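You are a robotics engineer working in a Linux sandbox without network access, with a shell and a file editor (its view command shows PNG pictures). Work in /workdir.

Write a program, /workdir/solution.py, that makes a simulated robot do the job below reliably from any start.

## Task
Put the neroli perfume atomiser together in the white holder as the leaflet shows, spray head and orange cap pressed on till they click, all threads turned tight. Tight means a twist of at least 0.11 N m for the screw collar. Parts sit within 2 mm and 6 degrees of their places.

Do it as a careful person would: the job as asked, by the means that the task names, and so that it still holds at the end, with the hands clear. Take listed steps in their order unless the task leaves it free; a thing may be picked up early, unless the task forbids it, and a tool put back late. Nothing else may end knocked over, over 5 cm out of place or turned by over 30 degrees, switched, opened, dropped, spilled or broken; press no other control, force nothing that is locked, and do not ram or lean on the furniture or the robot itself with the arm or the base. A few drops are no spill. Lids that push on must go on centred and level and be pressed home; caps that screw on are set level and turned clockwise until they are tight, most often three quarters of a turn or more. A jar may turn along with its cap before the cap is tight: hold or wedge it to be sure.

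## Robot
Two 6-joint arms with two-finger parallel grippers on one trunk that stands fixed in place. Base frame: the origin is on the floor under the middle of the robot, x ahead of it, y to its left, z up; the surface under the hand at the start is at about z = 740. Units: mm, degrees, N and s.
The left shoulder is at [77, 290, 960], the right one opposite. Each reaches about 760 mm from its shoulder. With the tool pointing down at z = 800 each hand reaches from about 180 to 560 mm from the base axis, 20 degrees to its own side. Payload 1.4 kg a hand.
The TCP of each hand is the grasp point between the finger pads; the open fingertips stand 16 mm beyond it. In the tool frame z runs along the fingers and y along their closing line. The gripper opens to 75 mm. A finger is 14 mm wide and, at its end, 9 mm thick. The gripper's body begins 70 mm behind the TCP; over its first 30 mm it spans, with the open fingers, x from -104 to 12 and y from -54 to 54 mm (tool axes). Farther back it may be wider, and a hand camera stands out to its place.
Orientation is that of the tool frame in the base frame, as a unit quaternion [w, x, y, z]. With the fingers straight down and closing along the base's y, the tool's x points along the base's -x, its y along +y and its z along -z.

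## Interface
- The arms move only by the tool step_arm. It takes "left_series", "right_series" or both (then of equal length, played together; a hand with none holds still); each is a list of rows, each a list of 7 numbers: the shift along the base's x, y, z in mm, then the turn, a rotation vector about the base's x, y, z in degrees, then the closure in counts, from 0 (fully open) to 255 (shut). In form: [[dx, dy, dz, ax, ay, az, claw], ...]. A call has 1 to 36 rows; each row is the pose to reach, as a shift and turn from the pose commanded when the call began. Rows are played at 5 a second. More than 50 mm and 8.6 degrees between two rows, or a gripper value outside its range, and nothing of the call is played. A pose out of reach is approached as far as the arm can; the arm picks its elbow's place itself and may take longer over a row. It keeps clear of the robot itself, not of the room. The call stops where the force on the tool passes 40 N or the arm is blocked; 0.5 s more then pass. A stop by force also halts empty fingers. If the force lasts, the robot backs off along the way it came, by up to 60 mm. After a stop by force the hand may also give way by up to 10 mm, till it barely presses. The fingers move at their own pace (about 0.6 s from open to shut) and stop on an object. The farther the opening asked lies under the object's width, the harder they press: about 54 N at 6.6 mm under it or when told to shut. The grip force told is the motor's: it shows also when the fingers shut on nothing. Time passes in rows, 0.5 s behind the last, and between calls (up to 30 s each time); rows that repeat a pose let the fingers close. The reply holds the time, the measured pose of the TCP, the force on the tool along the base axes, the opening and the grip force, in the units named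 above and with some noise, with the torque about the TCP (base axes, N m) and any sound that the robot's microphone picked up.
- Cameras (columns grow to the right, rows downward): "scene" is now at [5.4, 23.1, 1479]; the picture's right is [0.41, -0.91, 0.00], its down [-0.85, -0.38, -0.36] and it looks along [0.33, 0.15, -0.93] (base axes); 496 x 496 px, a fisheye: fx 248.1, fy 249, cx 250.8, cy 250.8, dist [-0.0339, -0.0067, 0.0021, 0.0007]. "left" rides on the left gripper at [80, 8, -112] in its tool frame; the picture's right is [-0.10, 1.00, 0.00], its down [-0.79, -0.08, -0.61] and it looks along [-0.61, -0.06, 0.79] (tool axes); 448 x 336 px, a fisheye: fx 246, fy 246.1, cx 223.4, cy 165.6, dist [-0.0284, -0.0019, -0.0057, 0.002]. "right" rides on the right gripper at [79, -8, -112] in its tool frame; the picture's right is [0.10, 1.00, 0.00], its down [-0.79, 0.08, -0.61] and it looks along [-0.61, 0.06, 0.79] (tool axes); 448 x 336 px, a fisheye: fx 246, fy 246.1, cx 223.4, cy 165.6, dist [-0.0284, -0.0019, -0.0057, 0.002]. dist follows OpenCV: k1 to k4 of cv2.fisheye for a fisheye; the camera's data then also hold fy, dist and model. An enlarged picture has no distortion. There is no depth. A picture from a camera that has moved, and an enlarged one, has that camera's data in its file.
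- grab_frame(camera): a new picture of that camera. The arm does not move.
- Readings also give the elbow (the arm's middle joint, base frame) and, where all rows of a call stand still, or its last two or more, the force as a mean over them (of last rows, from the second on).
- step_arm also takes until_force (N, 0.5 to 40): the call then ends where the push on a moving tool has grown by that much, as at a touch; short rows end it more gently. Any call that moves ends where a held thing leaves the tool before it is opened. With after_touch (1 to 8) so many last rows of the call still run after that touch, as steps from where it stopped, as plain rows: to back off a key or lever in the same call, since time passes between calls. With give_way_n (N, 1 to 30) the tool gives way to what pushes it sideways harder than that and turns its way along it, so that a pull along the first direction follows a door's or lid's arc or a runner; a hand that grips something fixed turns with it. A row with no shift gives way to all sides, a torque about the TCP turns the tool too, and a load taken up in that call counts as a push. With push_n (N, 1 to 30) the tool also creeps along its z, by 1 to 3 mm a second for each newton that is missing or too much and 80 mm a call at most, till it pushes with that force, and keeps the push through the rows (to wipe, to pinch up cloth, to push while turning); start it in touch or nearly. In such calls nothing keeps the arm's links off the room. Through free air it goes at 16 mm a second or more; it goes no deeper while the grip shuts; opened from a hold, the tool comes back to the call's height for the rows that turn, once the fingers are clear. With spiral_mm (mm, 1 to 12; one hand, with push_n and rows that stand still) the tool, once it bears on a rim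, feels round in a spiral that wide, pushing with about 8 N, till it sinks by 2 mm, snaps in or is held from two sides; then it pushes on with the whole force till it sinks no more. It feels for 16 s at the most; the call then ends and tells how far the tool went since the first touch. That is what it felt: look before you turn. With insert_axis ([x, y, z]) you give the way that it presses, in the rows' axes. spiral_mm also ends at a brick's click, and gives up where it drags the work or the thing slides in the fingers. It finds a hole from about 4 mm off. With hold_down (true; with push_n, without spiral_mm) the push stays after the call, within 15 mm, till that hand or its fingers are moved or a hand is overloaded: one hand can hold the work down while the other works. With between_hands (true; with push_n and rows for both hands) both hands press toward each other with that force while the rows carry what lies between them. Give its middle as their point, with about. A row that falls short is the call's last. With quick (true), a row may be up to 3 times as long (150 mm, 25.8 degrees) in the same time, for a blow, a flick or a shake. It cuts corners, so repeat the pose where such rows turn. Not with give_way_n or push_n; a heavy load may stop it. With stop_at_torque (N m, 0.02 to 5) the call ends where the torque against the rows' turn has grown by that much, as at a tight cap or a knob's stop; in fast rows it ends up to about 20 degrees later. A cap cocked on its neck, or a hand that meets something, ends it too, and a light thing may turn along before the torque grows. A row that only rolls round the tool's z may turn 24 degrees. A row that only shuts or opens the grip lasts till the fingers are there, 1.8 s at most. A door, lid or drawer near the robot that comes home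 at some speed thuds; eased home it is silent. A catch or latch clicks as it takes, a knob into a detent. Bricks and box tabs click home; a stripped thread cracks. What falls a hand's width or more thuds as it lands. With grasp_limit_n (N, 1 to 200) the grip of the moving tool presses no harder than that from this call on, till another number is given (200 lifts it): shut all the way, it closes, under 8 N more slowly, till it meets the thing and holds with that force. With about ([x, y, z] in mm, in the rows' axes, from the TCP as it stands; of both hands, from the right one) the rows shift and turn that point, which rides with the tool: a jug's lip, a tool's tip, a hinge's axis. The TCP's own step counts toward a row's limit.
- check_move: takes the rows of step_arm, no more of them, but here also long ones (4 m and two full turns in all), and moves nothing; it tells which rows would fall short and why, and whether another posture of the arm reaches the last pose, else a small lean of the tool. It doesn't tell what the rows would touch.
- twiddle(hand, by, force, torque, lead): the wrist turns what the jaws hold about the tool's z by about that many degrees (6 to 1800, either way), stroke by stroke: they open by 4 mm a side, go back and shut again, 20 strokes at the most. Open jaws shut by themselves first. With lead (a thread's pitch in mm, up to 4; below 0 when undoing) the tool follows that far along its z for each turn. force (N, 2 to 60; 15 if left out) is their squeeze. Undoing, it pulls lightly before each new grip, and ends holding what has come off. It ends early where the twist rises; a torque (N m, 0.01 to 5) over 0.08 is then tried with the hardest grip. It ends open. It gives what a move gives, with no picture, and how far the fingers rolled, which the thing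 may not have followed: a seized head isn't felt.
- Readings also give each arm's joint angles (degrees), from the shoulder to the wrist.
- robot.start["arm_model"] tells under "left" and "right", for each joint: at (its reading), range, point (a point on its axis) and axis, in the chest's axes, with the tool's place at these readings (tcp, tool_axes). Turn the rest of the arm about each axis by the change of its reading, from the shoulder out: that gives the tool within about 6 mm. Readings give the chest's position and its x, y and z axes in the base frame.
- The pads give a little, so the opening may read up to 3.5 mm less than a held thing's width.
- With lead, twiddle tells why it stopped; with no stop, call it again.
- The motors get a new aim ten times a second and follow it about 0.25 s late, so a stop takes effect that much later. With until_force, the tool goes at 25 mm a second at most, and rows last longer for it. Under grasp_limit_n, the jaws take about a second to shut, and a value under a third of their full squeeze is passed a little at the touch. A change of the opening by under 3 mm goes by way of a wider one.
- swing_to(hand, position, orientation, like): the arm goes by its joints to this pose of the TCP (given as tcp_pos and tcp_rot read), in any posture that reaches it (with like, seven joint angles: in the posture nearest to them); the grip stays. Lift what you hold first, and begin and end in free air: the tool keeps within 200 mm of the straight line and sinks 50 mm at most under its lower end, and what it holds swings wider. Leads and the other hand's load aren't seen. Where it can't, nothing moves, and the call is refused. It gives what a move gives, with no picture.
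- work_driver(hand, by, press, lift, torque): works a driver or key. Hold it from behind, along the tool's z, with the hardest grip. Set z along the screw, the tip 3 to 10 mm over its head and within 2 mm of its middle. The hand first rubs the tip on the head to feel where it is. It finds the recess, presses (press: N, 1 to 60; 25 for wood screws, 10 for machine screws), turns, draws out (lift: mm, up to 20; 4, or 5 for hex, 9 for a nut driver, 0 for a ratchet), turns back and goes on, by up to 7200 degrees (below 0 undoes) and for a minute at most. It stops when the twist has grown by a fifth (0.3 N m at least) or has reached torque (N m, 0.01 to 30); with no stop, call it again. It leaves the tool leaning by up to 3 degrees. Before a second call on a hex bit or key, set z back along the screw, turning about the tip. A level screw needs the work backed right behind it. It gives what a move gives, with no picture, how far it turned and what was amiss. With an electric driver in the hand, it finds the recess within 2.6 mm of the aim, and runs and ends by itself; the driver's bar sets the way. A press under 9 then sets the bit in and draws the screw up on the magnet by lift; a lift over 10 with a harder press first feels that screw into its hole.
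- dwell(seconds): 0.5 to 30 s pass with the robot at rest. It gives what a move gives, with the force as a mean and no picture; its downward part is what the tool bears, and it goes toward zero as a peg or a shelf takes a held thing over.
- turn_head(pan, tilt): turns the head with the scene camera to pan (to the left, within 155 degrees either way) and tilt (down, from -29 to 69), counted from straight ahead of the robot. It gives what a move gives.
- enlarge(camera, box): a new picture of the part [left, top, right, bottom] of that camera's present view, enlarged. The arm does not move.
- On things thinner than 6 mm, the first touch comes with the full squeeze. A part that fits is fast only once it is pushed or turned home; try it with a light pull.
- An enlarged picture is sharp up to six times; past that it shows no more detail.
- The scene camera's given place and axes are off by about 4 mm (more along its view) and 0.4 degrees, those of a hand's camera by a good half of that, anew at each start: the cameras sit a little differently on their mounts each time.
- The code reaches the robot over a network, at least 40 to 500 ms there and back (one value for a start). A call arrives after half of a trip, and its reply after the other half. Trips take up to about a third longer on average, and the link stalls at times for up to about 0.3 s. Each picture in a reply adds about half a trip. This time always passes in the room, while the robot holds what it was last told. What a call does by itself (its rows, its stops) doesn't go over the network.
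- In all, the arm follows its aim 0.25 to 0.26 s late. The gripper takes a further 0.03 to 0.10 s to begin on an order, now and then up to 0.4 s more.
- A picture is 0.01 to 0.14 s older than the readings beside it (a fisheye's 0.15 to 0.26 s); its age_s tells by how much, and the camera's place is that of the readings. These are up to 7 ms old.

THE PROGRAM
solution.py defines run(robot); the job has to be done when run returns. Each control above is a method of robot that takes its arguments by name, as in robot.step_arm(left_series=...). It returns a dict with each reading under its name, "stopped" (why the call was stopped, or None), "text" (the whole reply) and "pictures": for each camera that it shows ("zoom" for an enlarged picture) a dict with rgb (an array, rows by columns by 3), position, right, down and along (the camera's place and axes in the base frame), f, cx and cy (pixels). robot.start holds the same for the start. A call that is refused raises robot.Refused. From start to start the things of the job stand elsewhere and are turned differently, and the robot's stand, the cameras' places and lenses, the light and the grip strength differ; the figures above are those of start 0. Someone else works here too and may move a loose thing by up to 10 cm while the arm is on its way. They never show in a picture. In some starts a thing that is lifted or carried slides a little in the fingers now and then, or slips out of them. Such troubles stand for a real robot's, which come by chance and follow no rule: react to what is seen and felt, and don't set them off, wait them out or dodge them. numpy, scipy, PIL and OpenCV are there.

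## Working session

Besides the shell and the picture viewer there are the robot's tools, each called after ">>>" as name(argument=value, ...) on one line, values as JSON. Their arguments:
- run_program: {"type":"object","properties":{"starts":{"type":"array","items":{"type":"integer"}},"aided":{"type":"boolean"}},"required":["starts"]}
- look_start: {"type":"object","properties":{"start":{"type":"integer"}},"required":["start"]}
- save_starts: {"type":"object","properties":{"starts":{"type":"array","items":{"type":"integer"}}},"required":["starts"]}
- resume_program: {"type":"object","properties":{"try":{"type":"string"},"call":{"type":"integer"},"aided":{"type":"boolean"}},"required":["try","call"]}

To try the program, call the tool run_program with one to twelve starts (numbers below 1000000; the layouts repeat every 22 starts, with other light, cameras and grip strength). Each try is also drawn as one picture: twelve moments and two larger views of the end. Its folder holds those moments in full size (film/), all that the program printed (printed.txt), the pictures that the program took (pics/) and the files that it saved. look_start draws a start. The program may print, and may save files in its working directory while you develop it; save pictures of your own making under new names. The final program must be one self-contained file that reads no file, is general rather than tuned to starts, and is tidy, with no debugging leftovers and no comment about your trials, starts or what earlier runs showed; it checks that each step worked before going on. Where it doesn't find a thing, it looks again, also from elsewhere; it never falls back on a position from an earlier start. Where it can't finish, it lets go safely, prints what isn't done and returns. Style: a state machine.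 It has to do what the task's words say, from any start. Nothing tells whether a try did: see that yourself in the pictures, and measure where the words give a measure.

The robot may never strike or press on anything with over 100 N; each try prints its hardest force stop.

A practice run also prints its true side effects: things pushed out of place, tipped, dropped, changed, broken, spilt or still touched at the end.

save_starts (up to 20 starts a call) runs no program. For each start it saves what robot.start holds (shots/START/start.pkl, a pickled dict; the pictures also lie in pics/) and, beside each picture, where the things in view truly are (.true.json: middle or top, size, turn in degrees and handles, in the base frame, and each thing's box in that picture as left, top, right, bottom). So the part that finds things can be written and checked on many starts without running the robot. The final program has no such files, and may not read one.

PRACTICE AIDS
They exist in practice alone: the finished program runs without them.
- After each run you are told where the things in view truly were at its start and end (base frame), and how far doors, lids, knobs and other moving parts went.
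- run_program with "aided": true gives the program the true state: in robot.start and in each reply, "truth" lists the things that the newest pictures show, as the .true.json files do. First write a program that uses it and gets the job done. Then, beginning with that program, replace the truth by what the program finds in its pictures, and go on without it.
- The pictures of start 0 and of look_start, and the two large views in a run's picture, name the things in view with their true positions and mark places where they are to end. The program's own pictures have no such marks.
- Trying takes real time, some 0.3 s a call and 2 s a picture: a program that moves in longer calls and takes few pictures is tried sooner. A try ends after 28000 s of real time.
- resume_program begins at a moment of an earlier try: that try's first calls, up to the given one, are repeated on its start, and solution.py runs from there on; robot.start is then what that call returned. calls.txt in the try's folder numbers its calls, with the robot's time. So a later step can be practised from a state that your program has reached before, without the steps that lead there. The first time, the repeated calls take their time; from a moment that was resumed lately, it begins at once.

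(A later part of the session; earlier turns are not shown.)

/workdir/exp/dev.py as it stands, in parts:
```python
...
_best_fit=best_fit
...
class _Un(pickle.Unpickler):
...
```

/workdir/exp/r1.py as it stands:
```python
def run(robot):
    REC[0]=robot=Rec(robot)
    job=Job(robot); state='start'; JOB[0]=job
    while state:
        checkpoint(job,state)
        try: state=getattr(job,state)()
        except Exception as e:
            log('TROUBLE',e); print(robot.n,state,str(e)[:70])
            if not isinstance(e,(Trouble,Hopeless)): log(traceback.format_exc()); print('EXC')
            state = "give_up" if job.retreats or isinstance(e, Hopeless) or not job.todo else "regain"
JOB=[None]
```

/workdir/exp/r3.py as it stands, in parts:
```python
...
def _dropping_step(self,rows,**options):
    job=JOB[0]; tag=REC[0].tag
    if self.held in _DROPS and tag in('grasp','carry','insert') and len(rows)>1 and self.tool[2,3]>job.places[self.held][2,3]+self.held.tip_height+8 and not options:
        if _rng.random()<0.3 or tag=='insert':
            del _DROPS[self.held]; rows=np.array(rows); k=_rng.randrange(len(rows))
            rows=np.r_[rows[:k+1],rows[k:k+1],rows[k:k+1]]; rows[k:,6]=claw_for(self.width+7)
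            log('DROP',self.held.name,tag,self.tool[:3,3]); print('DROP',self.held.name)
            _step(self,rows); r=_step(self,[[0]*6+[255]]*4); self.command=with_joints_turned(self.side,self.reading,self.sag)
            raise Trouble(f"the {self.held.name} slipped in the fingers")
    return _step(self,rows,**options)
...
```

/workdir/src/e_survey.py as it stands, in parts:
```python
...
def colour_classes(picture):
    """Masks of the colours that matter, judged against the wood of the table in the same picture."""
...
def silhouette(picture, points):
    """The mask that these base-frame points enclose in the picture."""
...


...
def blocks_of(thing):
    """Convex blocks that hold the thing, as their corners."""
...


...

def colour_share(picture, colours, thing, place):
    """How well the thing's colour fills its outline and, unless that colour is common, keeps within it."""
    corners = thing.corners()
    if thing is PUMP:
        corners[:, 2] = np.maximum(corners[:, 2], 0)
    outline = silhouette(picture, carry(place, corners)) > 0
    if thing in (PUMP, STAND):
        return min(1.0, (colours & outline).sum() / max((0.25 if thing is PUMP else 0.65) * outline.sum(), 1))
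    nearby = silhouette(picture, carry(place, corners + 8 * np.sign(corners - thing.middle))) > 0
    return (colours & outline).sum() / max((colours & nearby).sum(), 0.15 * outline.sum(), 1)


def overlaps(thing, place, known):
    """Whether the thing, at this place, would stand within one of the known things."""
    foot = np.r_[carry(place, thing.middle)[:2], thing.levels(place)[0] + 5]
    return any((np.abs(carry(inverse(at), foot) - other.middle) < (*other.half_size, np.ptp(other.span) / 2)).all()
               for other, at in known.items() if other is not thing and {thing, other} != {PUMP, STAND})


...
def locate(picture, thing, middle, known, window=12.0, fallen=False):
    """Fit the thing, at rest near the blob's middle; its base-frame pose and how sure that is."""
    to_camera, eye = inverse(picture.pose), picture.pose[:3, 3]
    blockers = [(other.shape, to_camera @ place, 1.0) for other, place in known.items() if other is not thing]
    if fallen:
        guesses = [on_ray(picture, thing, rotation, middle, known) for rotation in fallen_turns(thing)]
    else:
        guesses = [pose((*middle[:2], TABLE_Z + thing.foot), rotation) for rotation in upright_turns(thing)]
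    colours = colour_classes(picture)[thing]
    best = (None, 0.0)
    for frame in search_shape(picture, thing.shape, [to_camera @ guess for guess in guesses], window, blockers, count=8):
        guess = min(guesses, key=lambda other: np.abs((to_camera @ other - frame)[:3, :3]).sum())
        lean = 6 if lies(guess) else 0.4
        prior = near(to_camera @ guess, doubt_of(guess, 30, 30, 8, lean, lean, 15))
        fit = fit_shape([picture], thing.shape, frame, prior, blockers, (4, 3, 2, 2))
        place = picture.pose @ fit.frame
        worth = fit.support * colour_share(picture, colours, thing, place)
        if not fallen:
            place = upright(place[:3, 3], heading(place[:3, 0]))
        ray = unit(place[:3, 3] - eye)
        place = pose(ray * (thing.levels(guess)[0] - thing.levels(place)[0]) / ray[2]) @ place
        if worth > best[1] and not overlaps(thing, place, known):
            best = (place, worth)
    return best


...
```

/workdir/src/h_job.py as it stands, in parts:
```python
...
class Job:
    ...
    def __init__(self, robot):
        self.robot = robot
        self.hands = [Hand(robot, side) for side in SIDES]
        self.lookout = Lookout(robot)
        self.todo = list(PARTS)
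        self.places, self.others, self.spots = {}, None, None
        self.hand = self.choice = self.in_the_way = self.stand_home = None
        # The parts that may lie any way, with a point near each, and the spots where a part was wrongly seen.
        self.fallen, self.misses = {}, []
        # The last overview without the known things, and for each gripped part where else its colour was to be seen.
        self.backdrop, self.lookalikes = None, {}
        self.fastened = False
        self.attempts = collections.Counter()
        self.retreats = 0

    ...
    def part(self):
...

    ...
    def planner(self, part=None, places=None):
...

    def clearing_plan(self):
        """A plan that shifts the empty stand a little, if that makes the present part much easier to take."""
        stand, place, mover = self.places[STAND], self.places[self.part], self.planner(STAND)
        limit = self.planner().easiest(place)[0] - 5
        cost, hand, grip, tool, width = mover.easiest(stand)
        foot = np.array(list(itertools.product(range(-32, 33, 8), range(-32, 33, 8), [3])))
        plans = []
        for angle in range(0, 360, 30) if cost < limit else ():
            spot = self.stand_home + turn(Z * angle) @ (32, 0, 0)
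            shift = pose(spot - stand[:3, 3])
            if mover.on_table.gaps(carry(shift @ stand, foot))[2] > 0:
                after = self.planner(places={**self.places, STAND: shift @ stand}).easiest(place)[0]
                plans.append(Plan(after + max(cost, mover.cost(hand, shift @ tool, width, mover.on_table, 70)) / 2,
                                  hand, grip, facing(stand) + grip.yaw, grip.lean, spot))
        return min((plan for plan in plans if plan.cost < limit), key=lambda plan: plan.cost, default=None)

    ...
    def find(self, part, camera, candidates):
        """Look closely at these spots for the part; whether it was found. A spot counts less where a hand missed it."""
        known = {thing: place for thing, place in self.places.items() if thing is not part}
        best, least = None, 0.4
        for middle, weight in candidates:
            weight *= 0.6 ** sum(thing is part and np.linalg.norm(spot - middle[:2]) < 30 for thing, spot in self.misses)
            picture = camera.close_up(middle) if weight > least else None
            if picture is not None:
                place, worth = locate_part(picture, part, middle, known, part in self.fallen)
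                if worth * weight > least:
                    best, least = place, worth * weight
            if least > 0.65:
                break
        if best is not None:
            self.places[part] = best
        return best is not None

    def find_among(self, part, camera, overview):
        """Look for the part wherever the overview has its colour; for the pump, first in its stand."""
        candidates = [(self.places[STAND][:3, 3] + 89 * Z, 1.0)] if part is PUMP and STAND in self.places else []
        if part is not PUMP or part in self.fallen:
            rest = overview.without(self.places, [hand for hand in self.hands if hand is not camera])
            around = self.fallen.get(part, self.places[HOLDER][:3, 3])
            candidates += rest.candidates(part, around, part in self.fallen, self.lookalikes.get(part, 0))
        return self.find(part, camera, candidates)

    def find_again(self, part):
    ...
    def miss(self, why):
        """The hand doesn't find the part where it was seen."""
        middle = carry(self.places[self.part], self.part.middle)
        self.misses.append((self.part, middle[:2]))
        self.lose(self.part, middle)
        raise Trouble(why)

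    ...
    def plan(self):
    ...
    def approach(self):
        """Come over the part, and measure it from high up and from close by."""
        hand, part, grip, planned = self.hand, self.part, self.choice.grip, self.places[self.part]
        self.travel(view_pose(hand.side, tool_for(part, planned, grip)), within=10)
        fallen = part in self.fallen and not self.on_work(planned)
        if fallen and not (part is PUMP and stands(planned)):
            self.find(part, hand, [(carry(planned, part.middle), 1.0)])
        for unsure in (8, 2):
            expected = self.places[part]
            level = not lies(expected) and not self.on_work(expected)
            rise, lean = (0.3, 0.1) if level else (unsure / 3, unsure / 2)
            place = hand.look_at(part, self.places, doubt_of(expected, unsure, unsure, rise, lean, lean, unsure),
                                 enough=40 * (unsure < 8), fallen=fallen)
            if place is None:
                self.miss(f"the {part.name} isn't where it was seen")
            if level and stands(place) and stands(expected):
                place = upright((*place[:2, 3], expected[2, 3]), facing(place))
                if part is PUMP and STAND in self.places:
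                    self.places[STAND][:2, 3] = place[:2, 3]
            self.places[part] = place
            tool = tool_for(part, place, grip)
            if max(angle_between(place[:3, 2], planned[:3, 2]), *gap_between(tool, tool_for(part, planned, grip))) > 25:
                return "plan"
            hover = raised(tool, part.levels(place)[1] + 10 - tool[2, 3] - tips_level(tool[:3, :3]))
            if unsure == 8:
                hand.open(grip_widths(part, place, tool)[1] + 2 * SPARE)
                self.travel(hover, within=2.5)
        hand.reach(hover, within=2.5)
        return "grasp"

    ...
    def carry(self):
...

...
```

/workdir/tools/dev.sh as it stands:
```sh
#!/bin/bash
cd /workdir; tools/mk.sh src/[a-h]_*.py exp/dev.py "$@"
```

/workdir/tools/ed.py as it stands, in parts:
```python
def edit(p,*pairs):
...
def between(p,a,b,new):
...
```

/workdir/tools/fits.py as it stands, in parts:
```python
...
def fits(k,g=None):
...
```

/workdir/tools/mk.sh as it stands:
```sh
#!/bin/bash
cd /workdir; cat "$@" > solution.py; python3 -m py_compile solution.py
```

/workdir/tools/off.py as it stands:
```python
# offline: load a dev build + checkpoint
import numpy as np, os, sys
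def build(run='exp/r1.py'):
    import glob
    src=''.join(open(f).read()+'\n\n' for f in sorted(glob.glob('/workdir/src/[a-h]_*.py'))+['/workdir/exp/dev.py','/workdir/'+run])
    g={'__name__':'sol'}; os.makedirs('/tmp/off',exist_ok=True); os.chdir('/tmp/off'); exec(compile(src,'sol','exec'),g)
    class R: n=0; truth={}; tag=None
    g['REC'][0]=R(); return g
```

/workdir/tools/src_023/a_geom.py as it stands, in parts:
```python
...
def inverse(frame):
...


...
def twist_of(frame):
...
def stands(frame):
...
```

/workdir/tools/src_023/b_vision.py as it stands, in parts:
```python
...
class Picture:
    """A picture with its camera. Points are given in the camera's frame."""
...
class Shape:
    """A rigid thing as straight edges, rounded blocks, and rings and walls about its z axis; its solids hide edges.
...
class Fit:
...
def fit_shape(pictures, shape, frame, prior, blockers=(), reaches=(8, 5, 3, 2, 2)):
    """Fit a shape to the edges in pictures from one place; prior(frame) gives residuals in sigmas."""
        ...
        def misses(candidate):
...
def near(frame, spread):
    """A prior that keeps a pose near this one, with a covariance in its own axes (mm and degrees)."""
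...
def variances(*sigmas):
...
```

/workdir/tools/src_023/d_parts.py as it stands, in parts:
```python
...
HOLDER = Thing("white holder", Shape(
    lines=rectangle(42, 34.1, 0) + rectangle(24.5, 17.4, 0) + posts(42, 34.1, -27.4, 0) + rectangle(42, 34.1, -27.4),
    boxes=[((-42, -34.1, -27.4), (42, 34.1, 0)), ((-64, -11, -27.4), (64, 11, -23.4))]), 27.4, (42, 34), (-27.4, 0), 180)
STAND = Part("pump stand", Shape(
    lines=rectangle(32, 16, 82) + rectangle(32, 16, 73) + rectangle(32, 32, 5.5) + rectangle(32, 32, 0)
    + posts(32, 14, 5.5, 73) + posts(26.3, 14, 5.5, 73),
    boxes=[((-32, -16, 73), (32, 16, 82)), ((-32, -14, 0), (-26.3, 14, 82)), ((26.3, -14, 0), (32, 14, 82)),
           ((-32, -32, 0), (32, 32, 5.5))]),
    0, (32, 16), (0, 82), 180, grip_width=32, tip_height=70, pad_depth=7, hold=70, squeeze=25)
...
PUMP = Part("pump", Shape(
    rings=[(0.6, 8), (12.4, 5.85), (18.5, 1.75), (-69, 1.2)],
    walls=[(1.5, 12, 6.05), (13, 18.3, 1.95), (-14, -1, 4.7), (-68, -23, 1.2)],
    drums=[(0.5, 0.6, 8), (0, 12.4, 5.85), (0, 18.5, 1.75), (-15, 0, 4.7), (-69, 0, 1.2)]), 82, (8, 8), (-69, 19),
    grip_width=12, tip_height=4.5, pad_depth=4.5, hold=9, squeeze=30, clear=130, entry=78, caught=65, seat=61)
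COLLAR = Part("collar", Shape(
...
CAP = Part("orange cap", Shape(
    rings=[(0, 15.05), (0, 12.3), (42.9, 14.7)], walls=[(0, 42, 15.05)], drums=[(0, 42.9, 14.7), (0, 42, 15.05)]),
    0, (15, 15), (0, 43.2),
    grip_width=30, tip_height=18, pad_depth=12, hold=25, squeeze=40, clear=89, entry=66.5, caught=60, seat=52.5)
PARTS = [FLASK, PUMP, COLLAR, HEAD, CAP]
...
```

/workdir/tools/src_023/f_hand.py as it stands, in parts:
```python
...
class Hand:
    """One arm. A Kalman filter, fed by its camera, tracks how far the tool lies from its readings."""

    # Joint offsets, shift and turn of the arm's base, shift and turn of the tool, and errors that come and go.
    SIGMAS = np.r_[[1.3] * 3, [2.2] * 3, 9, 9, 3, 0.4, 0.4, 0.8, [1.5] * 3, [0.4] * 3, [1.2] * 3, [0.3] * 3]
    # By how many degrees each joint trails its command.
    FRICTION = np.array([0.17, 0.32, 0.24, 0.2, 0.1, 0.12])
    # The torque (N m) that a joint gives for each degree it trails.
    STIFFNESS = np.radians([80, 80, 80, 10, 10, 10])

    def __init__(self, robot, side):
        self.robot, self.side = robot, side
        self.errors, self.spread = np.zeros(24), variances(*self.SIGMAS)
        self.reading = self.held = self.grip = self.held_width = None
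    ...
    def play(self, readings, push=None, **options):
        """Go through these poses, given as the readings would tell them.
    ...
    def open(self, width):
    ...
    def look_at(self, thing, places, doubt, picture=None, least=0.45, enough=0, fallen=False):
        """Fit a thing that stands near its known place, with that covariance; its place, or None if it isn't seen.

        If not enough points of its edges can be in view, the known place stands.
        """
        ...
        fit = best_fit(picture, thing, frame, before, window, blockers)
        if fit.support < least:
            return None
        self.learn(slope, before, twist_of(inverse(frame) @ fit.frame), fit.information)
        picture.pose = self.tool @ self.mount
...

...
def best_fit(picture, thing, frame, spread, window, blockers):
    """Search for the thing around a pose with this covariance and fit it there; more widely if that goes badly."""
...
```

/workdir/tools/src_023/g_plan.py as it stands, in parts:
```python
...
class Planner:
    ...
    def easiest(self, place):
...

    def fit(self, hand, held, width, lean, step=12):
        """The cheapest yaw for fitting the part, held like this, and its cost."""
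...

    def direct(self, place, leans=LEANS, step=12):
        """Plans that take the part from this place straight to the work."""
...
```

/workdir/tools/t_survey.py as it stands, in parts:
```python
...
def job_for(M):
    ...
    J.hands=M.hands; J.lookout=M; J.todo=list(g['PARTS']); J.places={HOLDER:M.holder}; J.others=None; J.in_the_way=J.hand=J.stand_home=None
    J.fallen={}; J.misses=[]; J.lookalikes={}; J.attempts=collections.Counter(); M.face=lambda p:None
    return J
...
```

View /tmp/a.png

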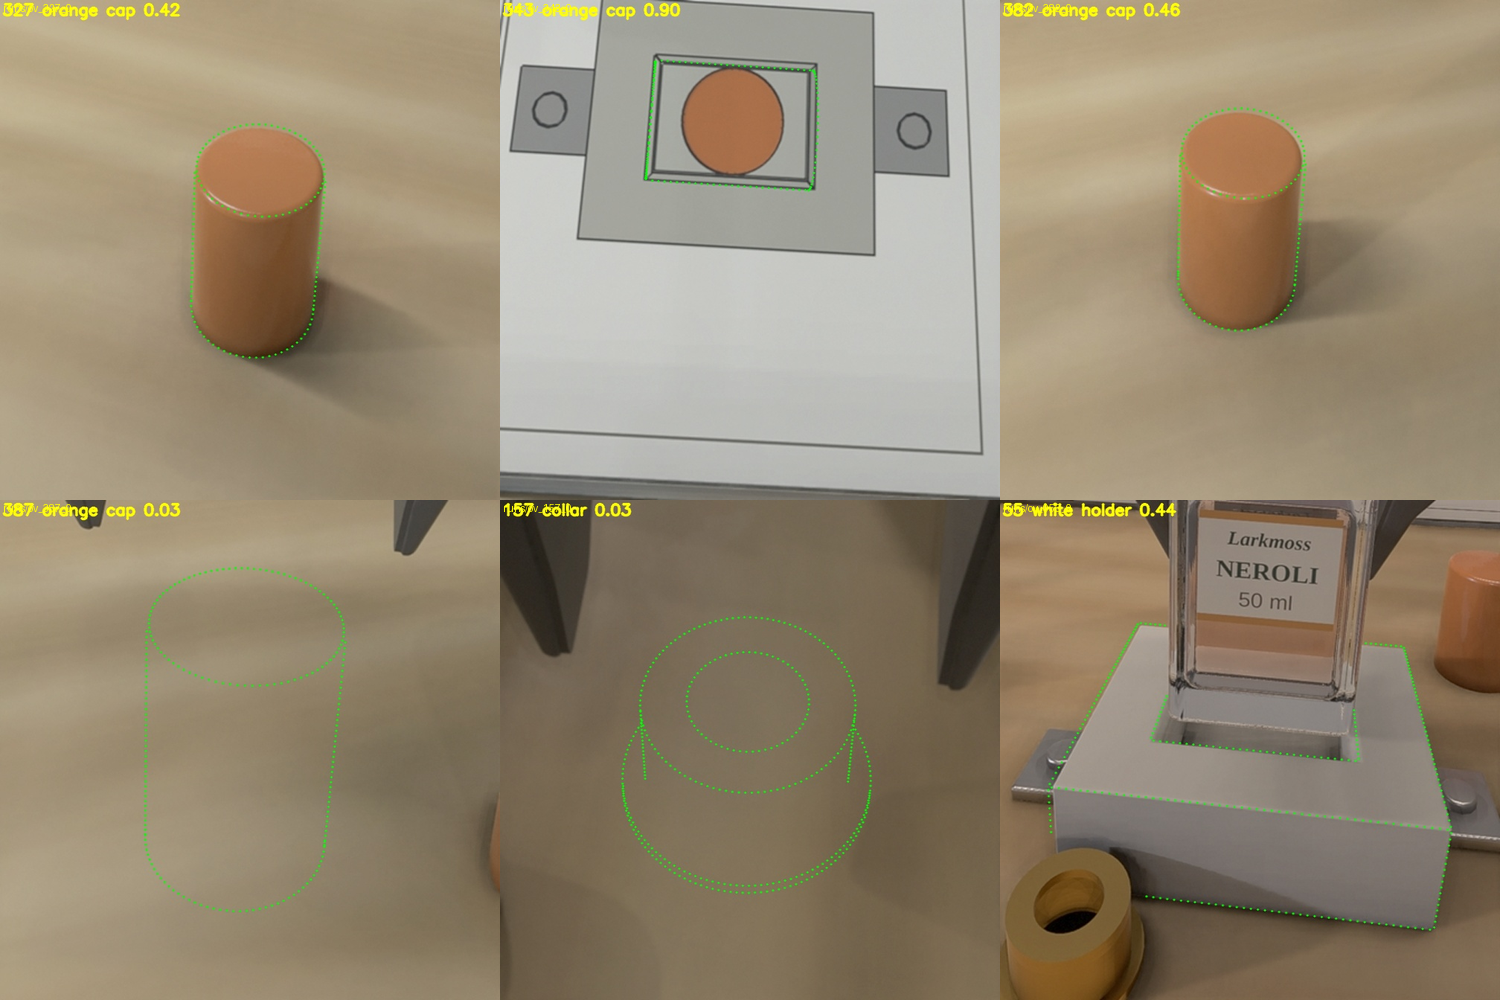

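```bash
cd /workdir && cat tools/fits.py | head -20; cat > /tmp/t4.py <<'EOF'
import off,glob,numpy as np
g=off.build(); globals().update(g)
def load(d):
    f=open(d+'/fits.pkl','rb')
    while True:
        try: yield _Un(f).load()
        except Exception: return
T={t.name:t for t in PARTS+[HOLDER,STAND]}
import collections; S=collections.defaultdict(list)
for d in sorted(glob.glob('/workdir/runs/023_*')):
    for r in load(d):
        S[r['thing'],r['tag']].append(r['support'])
        if r['support']<0.62 and r['support']>0.1:
            P=Picture(r['pic']); th=T[r['thing']]
            f=_best_fit(P,th,r['frame'],r['spread']*16,r['window'],r['blockers'])
            print(d[-2:],r['n'],r['tag'],r['thing'],'%.2f -> %.2f'%(r['support'],f.support),twist_of(inverse(r['frame'])@f.frame),np.sqrt(np.diag(r['spread'])))
for k,v in sorted(S.items()): print(k,len(v),np.percentile(v,[0,10,50]).round(2).tolist())
EOF
tools/py /tmp/t4.py
```

```text
from cal import *
import pickle
class U(pickle.Unpickler):
    def __init__(s,f,g): super().__init__(f); s.g=g
    def persistent_load(s,p): return eval(p,s.g)
def fits(k,g=None):
    f=open(rundir(k)+'/fits.pkl','rb'); out=[]
    while True:
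        try: out.append(U(f,g or G).load())
        except EOFError: return out
def locs(k,g=None):
    f=open(rundir(k)+'/locs.pkl','rb'); out=[]
    while True:
        try: out.append(U(f,g or G).load())
        except EOFError: return out
66 176 carry pump 0.52 -> 0.62 [-0.7 -2.   0.1  0.3 -0.5 -0. ] [0.7 0.7 0.4 0.3 0.3 0.2]
66 206 judge pump 0.48 -> 0.46 [ 0.  -0.6 -0.4 -0.2  0.  -0. ] [0.6 0.6 0.4 0.3 0.3 0.2]
66 305 judge pump 0.62 -> 0.65 [ 1.4  1.   0.3  0.3  0.6 -0. ] [0.6 0.6 0.4 0.3 0.3 0.2]
66 327 approach orange cap 0.42 -> 0.85 [ 0.4 -1.3 -5.  -0.  -0.  -0. ] [8.3 8.2 1.6 0.4 0.4 8. ]
66 367 approach orange cap 0.20 -> 0.21 [-0.2 16.6  1.4 -0.4 -0.4  0. ] [8.2 8.5 2.2 0.4 0.4 8. ]
66 382 approach orange cap 0.46 -> 0.85 [ 4.2 -1.9 -5.7  0.1  0.6 -0. ] [8.4 8.3 1.6 0.5 0.5 8. ]
67 241 judge pump 0.57 -> 0.60 [ 1.  -0.2 -0.6  0.   0.   0. ] [0.7 0.6 0.4 0.3 0.3 0.2]
68 51 insert white holder 0.51 -> 0.89 [-2.4 -0.6 -0.1  0.1 -0.2 -0.1] [0.6 0.6 0.6 0.3 0.4 0.3]
70 288 carry pump 0.61 -> 0.64 [-0.1 -0.8  0.5  0.5  0.3  0. ] [0.7 0.7 0.5 0.3 0.3 0.2]
70 291 insert pump 0.61 -> 0.62 [-1.5  0.4  0.6 -0.  -0.2 -0. ] [0.7 0.7 0.6 0.3 0.3 0.2]
70 317 insert pump 0.61 -> 0.62 [ 0.4 -0.5 -0.2  0.3  0.2 -0. ] [0.7 0.7 0.4 0.3 0.3 0.2]
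71 104 grasp pump 0.58 -> 0.63 [-3.1 -0.2  2.1 -0.1 -0.8  0. ] [3.1 0.9 2.9 1.2 4.  1.2]
71 244 judge pump 0.58 -> 0.57 [-0.3 -0.4  0.1 -0.1  0.   0. ] [0.7 0.6 0.4 0.3 0.3 0.2]
71 376 approach orange cap 0.59 -> 0.85 [ 1.9 -2.  -3.8 -0.5  0.4  0. ] [8.2 8.2 1.4 0.4 0.3 8. ]
72 348 insert pump 0.61 -> 0.61 [ 0.4  0.3 -0.3  0.1 -0.1 -0. ] [0.7 0.6 0.4 0.3 0.3 0.2]
73 231 judge pump 0.57 -> 0.59 [-0.8 -0.   0.6  0.1 -0.8  0. ] [0.7 0.6 0.4 0.3 0.3 0.2]
73 322 carry pump 0.62 -> 0.62 [-1.3  0.1  0.2  0.4 -0.6  0. ] [0.7 0.7 0.5 0.3 0.3 0.2]
73 325 insert pump 0.62 -> 0.65 [ 0.2  0.4  0.8 -0.1  0.1 -0. ] [0.7 0.6 0.4 0.3 0.3 0.2]
74 130 judge pump 0.60 -> 0.64 [ 1.2 -0.3 -0.7 -2.6 -0.2 -0. ] [2.9 1.1 2.9 1.4 3.9 1.2]
74 211 judge pump 0.56 -> 0.60 [-2.6  0.4  0.7  0.2 -1.1 -0. ] [0.7 0.6 0.4 0.3 0.3 0.2]
74 318 carry pump 0.61 -> 0.61 [-0.8 -1.1  0.   0.1 -0.7  0. ] [0.7 0.7 0.4 0.3 0.3 0.2]
74 322 insert pump 0.61 -> 0.60 [ 0.1 -0.1 -0.4  0.1 -0.2  0. ] [0.7 0.6 0.4 0.3 0.3 0.2]
74 328 judge pump 0.55 -> 0.63 [ 2.3  0.1  0.1  0.4  0.3 -0. ] [0.7 0.6 0.3 0.2 0.3 0.2]
74 338 verify spray head 0.59 -> 0.63 [-1.1  0.7 -4.3 -0.1 -0.6 -0. ] [0.6 0.6 3.  0.7 0.7 0.7]
74 350 approach orange cap 0.58 -> 0.80 [ 1.4  0.3 -2.4 -0.  -0.6  0. ] [8.2 8.2 1.6 0.4 0.4 8. ]
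77 147 verify pump 0.57 -> 0.70 [ 0.8  1.2  1.5 -1.2  0.5  0. ] [0.6 0.6 3.  0.7 0.7 0.7]
77 197 judge pump 0.57 -> 0.59 [-0.6  0.9  1.  -0.3 -0.7 -0. ] [0.7 0.6 0.4 0.3 0.3 0.2]
77 285 carry pump 0.61 -> 0.63 [-0.5  0.1  0.4  0.2  0.1  0. ] [0.7 0.7 0.4 0.3 0.3 0.2]
77 318 approach orange cap 0.49 -> 0.85 [ 3.7 -1.4 -4.4  0.6  1.2  0. ] [8.2 8.2 1.4 0.3 0.3 8. ]
78 229 carry pump 0.60 -> 0.59 [ 0.5 -0.7 -0.3  0.2  0.1  0. ] [0.7 0.7 0.4 0.3 0.4 0.2]
78 356 carry pump 0.59 -> 0.68 [-0.7 -0.3  0.3 -0.3 -0.8  0. ] [0.7 0.7 0.4 0.3 0.3 0.2]
78 370 judge pump 0.56 -> 0.75 [ 2.5 -1.2  0.6 -0.2  0.5  0. ] [0.7 0.6 0.4 0.3 0.3 0.2]
78 481 approach orange cap 0.53 -> 0.77 [ 0.1 -2.5 -4.   0.5  0.  -0. ] [8.3 8.3 1.5 0.5 0.5 8. ]
83 55 insert white holder 0.44 -> 0.89 [-0.6 -0.1 -2.  -0.1 -0.1  0. ] [0.5 0.5 0.5 0.2 0.3 0.2]
83 65 insert white holder 0.61 -> 0.90 [ 1.2 -0.6  2.  -0.1 -0.1  0. ] [0.5 0.5 0.5 0.2 0.3 0.2]
('collar', 'approach') 28 [0.03, 0.73, 0.8]
('collar', 'carry') 11 [0.73, 0.75, 0.79]
('collar', 'grasp') 12 [0.66, 0.69, 0.74]
('collar', 'insert') 12 [0.73, 0.74, 0.78]
('collar', 'judge') 12 [0.63, 0.7, 0.76]
('collar', 'screw') 68 [0.67, 0.7, 0.75]
('collar', 'set_down') 1 [0.7, 0.7, 0.7]
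('collar', 'verify') 11 [0.7, 0.73, 0.76]
('flask', 'approach') 26 [0.74, 0.78, 0.85]
('flask', 'carry') 13 [0.63, 0.7, 0.78]
('flask', 'grasp') 13 [0.75, 0.77, 0.8]
('flask', 'insert') 12 [0.7, 0.72, 0.78]
('flask', 'judge') 12 [0.7, 0.73, 0.76]
('flask', 'set_down') 1 [0.72, 0.72, 0.72]
('flask', 'verify') 12 [0.73, 0.76, 0.81]
('orange cap', 'approach') 21 [0.03, 0.42, 0.67]
('orange cap', 'carry') 8 [0.75, 0.79, 0.85]
('orange cap', 'grasp') 8 [0.62, 0.7, 0.83]
('orange cap', 'insert') 8 [0.77, 0.77, 0.84]
('orange cap', 'judge') 8 [0.78, 0.78, 0.81]
('orange cap', 'verify') 8 [0.67, 0.7, 0.77]
('pump', 'approach') 26 [0.68, 0.71, 0.79]
('pump', 'carry') 32 [0.52, 0.61, 0.73]
('pump', 'grasp') 12 [0.58, 0.64, 0.76]
('pump', 'insert') 36 [0.61, 0.62, 0.73]
('pump', 'judge') 39 [0.48, 0.56, 0.73]
('pump', 'verify') 12 [0.57, 0.65, 0.69]
('pump stand', 'approach') 8 [0.69, 0.7, 0.81]
('pump stand', 'grasp') 4 [0.71, 0.71, 0.74]
('pump stand', 'set_down') 4 [0.72, 0.72, 0.74]
('spray head', 'approach') 22 [0.68, 0.7, 0.78]
('spray head', 'carry') 9 [0.79, 0.81, 0.88]
('spray head', 'grasp') 11 [0.78, 0.79, 0.83]
('spray head', 'insert') 13 [0.77, 0.85, 0.87]
('spray head', 'judge') 13 [0.74, 0.79, 0.87]
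('spray head', 'set_down') 1 [0.75, 0.75, 0.75]
('spray head', 'verify') 8 [0.59, 0.72, 0.81]
('white holder', 'carry') 53 [0.72, 0.75, 0.85]
('white holder', 'insert') 69 [0.44, 0.72, 0.8]
('white holder', 'judge') 68 [0.68, 0.75, 0.84]
('white holder', 'plan') 18 [0.7, 0.78, 0.83]
('white holder', 'screw') 68 [0.7, 0.8, 0.85]
('white holder', 'verify') 51 [0.69, 0.74, 0.82]
```

```bash
cd /workdir && cat > tools/t_fits.py <<'EOF'
import off,glob,numpy as np,collections
g=off.build(); globals().update({k:v for k,v in g.items() if k!='__name__'})
def load(d):
    f=open(d+'/fits.pkl','rb')
    while True:
        try: yield g['_Un'](f).load()
        except Exception: return
T={t.name:t for t in PARTS+[HOLDER,STAND]}
best_fit0=g['_best_fit']
EOF
cat > /tmp/t4.py <<'EOF'
from t_fits import *
S=collections.defaultdict(list)
for d in sorted(glob.glob('/workdir/runs/023_*')):
    for r in load(d):
        if r['tag']=='approach' and r['support']>0.3:
            P=Picture(r['pic']); th=T[r['thing']]; sp=r['spread'].copy(); sp[2,2]+=64
            f=fit_shape([P],th.shape,r['fit'],near(r['frame'],sp),r['blockers'],(4,3,2,2))
            S[r['thing'],r['spread'][0,0]>36].append((twist_of(inverse(r['frame'])@f.frame)[2],f.support-r['support']))
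for k,v in sorted(S.items()): print(k,np.array(v)[:,0].round(1),np.array(v)[:,1].mean().round(2).item())
EOF
tools/py /tmp/t4.py
```

```text
('collar', np.False_) [-1.   2.   1.3  0.6 -0.8  0.2  0.5 -0.3  0.2 -0.3  1.6 -1.3  0.1] 0.0
('collar', np.True_) [-1.6  2.4 -1.2 -0.9 -2.9  0.7  0.5  0.2  0.4  0.8 -0.3  1.4 -4.  -1.3] -0.0
('flask', np.False_) [ 1.1 -0.7 -0.9  0.7  0.1 -0.5  0.1  0.3 -3.1 -0.7  1.  -0.1 -0.7] -0.0
('flask', np.True_) [-3.4 -2.4 -2.7  1.  -3.7 -2.  -2.2  2.4 -1.6 -3.3 -1.1 -1.7 -4.3] 0.01
('orange cap', np.False_) [ 7.7 -1.9  0.7 -1.7 -1.5 -0.6 -1.  -1.3 -1. ] -0.02
('orange cap', np.True_) [-5.  -5.3 -3.4 -1.8 -3.8 -3.2 -2.  -2.9 -3.9 -3.5] 0.2
('pump', np.False_) [ 1.5  0.1  0.  -0.9  1.2 -0.1  0.1  0.7  0.7  0.3  1.3 -0.4  0.2] -0.01
('pump', np.True_) [-1.3 -0.4  0.  -1.5  0.8  0.7  1.2  0.8  1.6  0.3  0.6 -0.9 -0.4] -0.0
('pump stand', np.False_) [-0.1 -1.1 -0.3 -0.6] -0.02
('pump stand', np.True_) [-1.1 -1.9 -0.9 -1.6] 0.03
('spray head', np.False_) [-1.2 -0.4  0.3  0.6  1.3  0.7  0.4 -0.3  0.   0.  -0.3] 0.0
('spray head', np.True_) [-1.3  0.3  0.7  2.1  2.3  0.9 -2.1  0.4  0.6 -1.1 -1.5] -0.0
```

```bash
cd /workdir && cat > /tmp/t4.py <<'EOF'
from t_fits import *
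R=[r for d in sorted(glob.glob('/workdir/runs/023_*')) for r in load(d) if r['thing']=='orange cap' and r['support']>0.3 and r['tag'] in('approach','grasp','verify') and r['n']!=343]
for r in R: r['P']=Picture(r['pic'])
for rad,top,h in[(15.05,14.7,42.9),(14.95,14.6,42.9),(14.95,14.6,42.3),(14.85,14.5,42.3),(14.95,14.4,42),(14.9,14.4,41.8),(15.0,14.3,42)]:
    sh=Shape(rings=[(0,rad),(0,12.3),(h,top)],walls=[(0,h-.9,rad)],drums=[(0,h,top),(0,h-.9,rad)]); S=collections.defaultdict(list)
    for r in R:
        f=fit_shape([r['P']],sh,r['fit'],near(r['frame'],r['spread']),r['blockers'],(4,3,2,2))
        sp=r['spread'].copy(); sp[2,2]+=64
        f2=fit_shape([r['P']],sh,f.frame,near(r['frame'],sp),r['blockers'],(4,3,2,2))
        S[r['tag'],bool(r['spread'][0,0]>36)].append((f.support,f2.support,twist_of(inverse(r['frame'])@f2.frame)[2]))
    print(rad,top,h,{k[0][:2]+str(int(k[1])):np.median(v,axis=0).round(2).tolist() for k,v in sorted(S.items())})
EOF
tools/py /tmp/t4.py
```

```text
15.05 14.7 42.9 {'ap0': [0.73, 0.73, -1.15], 'ap1': [0.6, 0.82, -3.47], 'gr0': [0.81, 0.82, 0.28], 've0': [0.75, 0.76, -1.29]}
14.95 14.6 42.9 {'ap0': [0.7, 0.7, -0.81], 'ap1': [0.6, 0.8, -2.7], 'gr0': [0.77, 0.75, 0.46], 've0': [0.79, 0.79, -0.89]}
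14.95 14.6 42.3 {'ap0': [0.74, 0.75, 0.1], 'ap1': [0.74, 0.77, -1.16], 'gr0': [0.78, 0.8, 1.36], 've0': [0.8, 0.79, -0.33]}
14.85 14.5 42.3 {'ap0': [0.74, 0.72, 0.58], 'ap1': [0.8, 0.81, -0.44], 'gr0': [0.63, 0.76, 1.26], 've0': [0.78, 0.78, 0.02]}
14.95 14.4 42 {'ap0': [0.61, 0.75, 1.16], 'ap1': [0.7, 0.72, 0.15], 'gr0': [0.6, 0.78, 1.79], 've0': [0.63, 0.64, -0.77]}
14.9 14.4 41.8 {'ap0': [0.61, 0.71, 1.03], 'ap1': [0.69, 0.71, 0.84], 'gr0': [0.55, 0.6, 0.76], 've0': [0.61, 0.61, -0.6]}
15.0 14.3 42 {'ap0': [0.59, 0.61, 0.37], 'ap1': [0.64, 0.68, 0.16], 'gr0': [0.61, 0.61, 1.22], 've0': [0.61, 0.62, -1.19]}
```

```bash
cd /workdir && cat > /tmp/e2.py <<'EOF'
from ed import *
edit('src/d_parts.py',
('rings=[(0, 15.05), (0, 12.3), (42.9, 14.7)], walls=[(0, 42, 15.05)], drums=[(0, 42.9, 14.7), (0, 42, 15.05)]),\n    0, (15, 15), (0, 43.2),',
 'rings=[(0, 14.95), (0, 12.3), (42.4, 14.6)], walls=[(0, 41.5, 14.95)], drums=[(0, 42.4, 14.6), (0, 41.5, 14.95)]),\n    0, (15, 15), (0, 42.6),'),
('clear=89, entry=66.5, caught=60, seat=52.5','clear=90, entry=67.3, caught=61, seat=53.3'),
('grip_width=12, tip_height=4.5,','grip_width=12, tip_height=5,'))
edit('src/f_hand.py',
('''        if fit.support < least:
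            return None
''','''        if fit.support < 0.62:
            wider = before + slope @ self.SLACK @ slope.T
            other = best_fit(picture, thing, frame, wider, window + 4, blockers)
            if other.support > fit.support + 0.15:
                fit, before, self.spread = other, wider, self.spread + self.SLACK
        if fit.support < least:
            return None
'''),
('''    # By how many degrees each joint trails''','''    # What is added to the last of these when a picture shows that the tool has jumped in its play.
    SLACK = variances(*[0] * 18, 2.5, 2.5, 2.5, 0.4, 0.4, 0.4)
    # By how many degrees each joint trails'''))
between('src/e_survey.py','def colour_share(','def overlaps(','''def outlines(picture, thing, place):
    """The masks of the thing and of the thing grown by some millimetres; of the pump, only its head."""
    corners = thing.corners()
    if thing is PUMP:
        corners[:, 2] = np.maximum(corners[:, 2], 0)
    return [silhouette(picture, carry(place, corners + grow * np.sign(corners - corners.mean(axis=0)))) > 0 for grow in (0, 8)]


def colour_share(picture, classes, thing, place):
    """How well the thing's colour fills its outline and, unless that colour is common, keeps within it."""
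    colours, (outline, nearby) = classes[thing], outlines(picture, thing, place)
    if thing in (PUMP, STAND):
        return min(1.0, (colours & outline).sum() / max((0.25 if thing is PUMP else 0.65) * outline.sum(), 1))
    return (colours & outline).sum() / max((colours & nearby).sum(), 0.15 * outline.sum(), 1)


def table_share(picture, classes, thing, place, known):
    """How sure the wood or the known things round its outline make it that the thing is on the table, and no drawing."""
    outline, nearby = outlines(picture, thing, place)
    ground = classes["wood"].copy()
    for other, at in known.items():
        for block in blocks_of(other):
            ground |= silhouette(picture, carry(at, block)) > 0
    return min(1.0, 3 * (ground & nearby & ~outline).sum() / max((nearby & ~outline).sum(), 1))


''')
edit('src/e_survey.py',
("    colours = colour_classes(picture)[thing]\n","    classes = colour_classes(picture)\n"),
("        worth = fit.support * colour_share(picture, colours, thing, place)\n","        worth = fit.support * colour_share(picture, classes, thing, place) * table_share(picture, classes, thing, place, known)\n"))
edit('src/g_plan.py',
('''    def fit(self, hand''','''    def outlook(self, place):
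        """Roughly what it costs to bring the part from this place to the work."""
        return min([plan.cost for plan in self.direct(place)] + [self.easiest(place)[0] + 2 * self.DETOUR])

    def fit(self, hand'''))
edit('src/h_job.py',
("limit = self.planner().easiest(place)[0] - 5","limit = self.planner().outlook(place) - 5"),
("STAND: shift @ stand}).easiest(place)[0]","STAND: shift @ stand}).outlook(place)"),
('''        if fallen and not (part is PUMP and stands(planned)):
            self.find(part, hand, [(carry(planned, part.middle), 1.0)])
''','''        if fallen and not (part is PUMP and stands(planned)):
            if not self.find(part, hand, [(carry(planned, part.middle), 1.2)]):
                self.miss(f"what was taken for the {part.name} is something else")
'''),
('''        """Look closely at these spots for the part; whether it was found. A spot counts less where a hand missed it."""''','''        """Look closely at these spots, each with its weight, for the part; whether it was found."""'''),
('''            weight *= 0.6 ** sum(thing is part and np.linalg.norm(spot - middle[:2]) < 30 for thing, spot in self.misses)
''',''),
('''        """Look for the part wherever the overview has its colour; for the pump, first in its stand."""''','''        """Look for the part wherever the overview has its colour, and for the pump in its stand; less so where it was missed."""'''),
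('''        return self.find(part, camera, candidates)
''','''        missed = np.reshape(self.misses[part], (-1, 3))
        return self.find(part, camera, [(middle, weight * 0.7 ** (np.linalg.norm((missed - middle)[:, :2], axis=1) < 30).sum())
                                        for middle, weight in candidates])
'''),
("self.fallen, self.misses = {}, []","self.fallen, self.misses = {}, collections.defaultdict(list)"),
("self.misses.append((self.part, middle[:2]))","self.misses[self.part].append(middle)"))
edit('tools/t_survey.py',("J.misses=[]","J.misses=collections.defaultdict(list)"))
EOF
tools/py /tmp/e2.py; (tools/py tools/t_survey.py 1 > /tmp/o1.txt 2>&1 &  tools/py tools/t_survey.py 1 f > /tmp/o2.txt 2>&1; wait); cat /tmp/o1.txt /tmp/o2.txt
cat > tools/t_locs.py <<'EOF'
from t_fits import *
import sys
def locs(d):
    f=open(d+'/locs.pkl','rb')
    while True:
        try: yield g['_Un'](f).load()
        except Exception: return
if __name__=='__main__':
  S=collections.defaultdict(list)
  for d in sorted(glob.glob(f'/workdir/runs/{sys.argv[1]}*')):
    for r in locs(d):
        if r['place'] is None: continue
        P=Picture(r['pic']); ts=table_share(P,colour_classes(P),r['thing'],r['place'],r['known'])
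        ok=r['truth'] is not None and np.linalg.norm(carry(r['place'],r['thing'].middle)[:2]-r['truth']['centre'][:2])<28 or r['thing'] is HOLDER and r['worth']>.55
        S[r['thing'].name,bool(ok)].append((r['worth'],r['worth']*ts))
  for k,v in sorted(S.items()):
    v=np.array(v); print(k,len(v),[np.percentile(v[:,i],[0,5,50,95,100]).round(2).tolist() for i in(0,1)])
EOF
tools/py tools/t_locs.py 023
```

```text
34 ST:0.91 FL:0.23(X340,t0) FL:0.68 PU:0.87 CO:0.85 HE:0.95 CA:0.92   7s
44 ST:0.95 FL:0.69 PU:0.87 CO:0.83 HE:0.95 CA:0.90   6s
46 ST:0.86 FL:0.67 PU:0.82 CO:0.88 HE:0.41(X273,t0) HE:0.94 CA:0.85   7s
47 ST:0.90 FL:0.71 PU:0.89 CO:0.86 HE:0.99 CA:0.94   6s
50 ST:0.92 FL:0.15(X232,t0) FL:0.82 PU:0.87 CO:0.91 HE:0.92 CA:0.93   7s
54 ST:0.92 FL:0.62 FL:0.23(X291,t0) FL:0.13(X400,t0) FL:0.04(X262,t0) PU:0.74 CO:0.11(X303,t0) CO:0.28(X301,t0) CO:0.25(X362,t0) CO:0.95 HE:0.23(X301,t0) HE:0.95 CA:0.91   12s
57 ST:0.88 FL:0.75 PU:0.93 CO:0.87 HE:0.28(X325,t0) HE:0.90 CA:0.93   7s
58 ST:0.82 FL:0.27(X247,t0) FL:0.23(X222,t0) FL:0.72 PU:0.92 CO:0.80 HE:0.90 CA:0.95   8s
59 ST:0.90 FL:0.76 PU:0.85 CO:0.85 HE:0.95 CA:0.90   6s
60 ST:0.92 FL:0.21(X369,t0) FL:0.23(X277,t0) FL:0.60 FL:0.26(X90,t0) FL:0.03(X410,t0) PU:0.84 CO:0.87 HE:0.98 CA:0.59 CA:0.28(X355,t0)   9s
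61 ST:0.96 FL:0.65 FL:0.22(X436,t0) FL:0.09(X101,t0) PU:0.82 CO:0.85 HE:0.97 CA:0.96   7s
63 ST:0.94 FL:0.73 PU:0.87 CO:0.80 HE:0.94(X16,t0) CA:0.93 BAD ['HEAD'] 6s
34 ST:0.91 FL:0.22(X294,t90) FL:0.23(X321,t91) FL:0.69 PU:0.87 CO:0.85 HE:0.95 CA:0.93   13s
44 ST:0.95 FL:0.69 PU:0.87 CO:0.83 HE:0.95 CA:0.89   9s
46 ST:0.86 FL:0.67 PU:0.82 CO:0.88 HE:0.55(X265,t88) HE:0.94 CA:0.82   10s
47 ST:0.90 FL:0.72 PU:0.89 CO:0.86 HE:0.99 CA:0.94   10s
50 ST:0.92 FL:0.30(X216,t87) FL:0.82 PU:0.87 CO:0.91 HE:0.92 CA:0.94   11s
54 ST:0.92 FL:0.62 FL:0.34(X260,t94) FL:0.14(X389,t0) FL:0.03(X264,t0) PU:0.74 CO:0.13(X300,t180) CO:0.37(X294,t90) CO:0.38(X355,t91) CO:0.95 HE:0.42(X302,t84) HE:0.95 CA:0.90   18s
57 ST:0.88 FL:0.76 PU:0.93 CO:0.87 HE:0.28(X331,t95) HE:0.90 CA:0.94   9s
58 ST:0.82 FL:0.27(X199,t90) FL:0.34(X215,t92) FL:0.72 PU:0.92 CO:0.80 HE:0.90 CA:0.95   11s
59 ST:0.90 FL:0.77 PU:0.85 CO:0.85 HE:0.95 CA:0.90   7s
60 ST:0.92 FL:0.21(X335,t89) FL:0.57 FL:0.26(X90,t0) FL:0.04(X408,t0) FL:0.03(X191,t0) PU:0.84 CO:0.87 HE:0.98 CA:0.64(X15,t86) CA:0.37(X362,t90) BAD ['CAP'] 15s
61 ST:0.96 FL:0.63 FL:0.33(X397,t90) FL:0.10(X100,t0) PU:0.82 CO:0.85 HE:0.97 CA:0.94   11s
63 ST:0.94 FL:0.74 PU:0.87 CO:0.80 HE:0.94(X16,t0) CA:0.94 BAD ['HEAD'] 8s
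('collar', True) 49 [[0.34, 0.56, 0.86, 0.91, 0.92], [0.34, 0.56, 0.86, 0.91, 0.92]]
('flask', False) 11 [[0.03, 0.03, 0.18, 0.25, 0.26], [0.0, 0.01, 0.18, 0.25, 0.26]]
('flask', True) 16 [[0.38, 0.4, 0.71, 0.83, 0.83], [0.38, 0.4, 0.71, 0.83, 0.83]]
('orange cap', False) 12 [[0.1, 0.19, 0.36, 0.57, 0.58], [0.0, 0.0, 0.0, 0.16, 0.34]]
('orange cap', True) 75 [[0.39, 0.55, 0.86, 0.94, 0.95], [0.39, 0.55, 0.86, 0.94, 0.95]]
('pump', True) 26 [[0.64, 0.68, 0.84, 0.93, 0.94], [0.64, 0.68, 0.84, 0.93, 0.94]]
('pump stand', True) 69 [[0.79, 0.82, 0.91, 0.95, 0.95], [0.79, 0.82, 0.91, 0.95, 0.95]]
('spray head', False) 3 [[0.09, 0.11, 0.2, 0.27, 0.27], [0.08, 0.1, 0.2, 0.27, 0.27]]
('spray head', True) 53 [[0.61, 0.89, 0.94, 0.99, 0.99], [0.61, 0.89, 0.94, 0.99, 0.99]]
('white holder', False) 3 [[0.14, 0.14, 0.14, 0.29, 0.31], [0.06, 0.06, 0.07, 0.27, 0.3]]
('white holder', True) 12 [[0.7, 0.71, 0.82, 0.88, 0.88], [0.7, 0.71, 0.82, 0.88, 0.88]]
```

```bash
cd /workdir
sed -i 's/^_DROPS=.*/_DROPS=[[FLASK,CAP],[FLASK,CAP,CAP],[FLASK,FLASK,CAP],[FLASK,CAP,PARTS[1+_start\/\/4%3]]][_start%4]/; s/del _DROPS\[self.held\];/_DROPS.remove(self.held);/' exp/r3.py && tools/dev.sh exp/r3.py
```

```text
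(no output)
```

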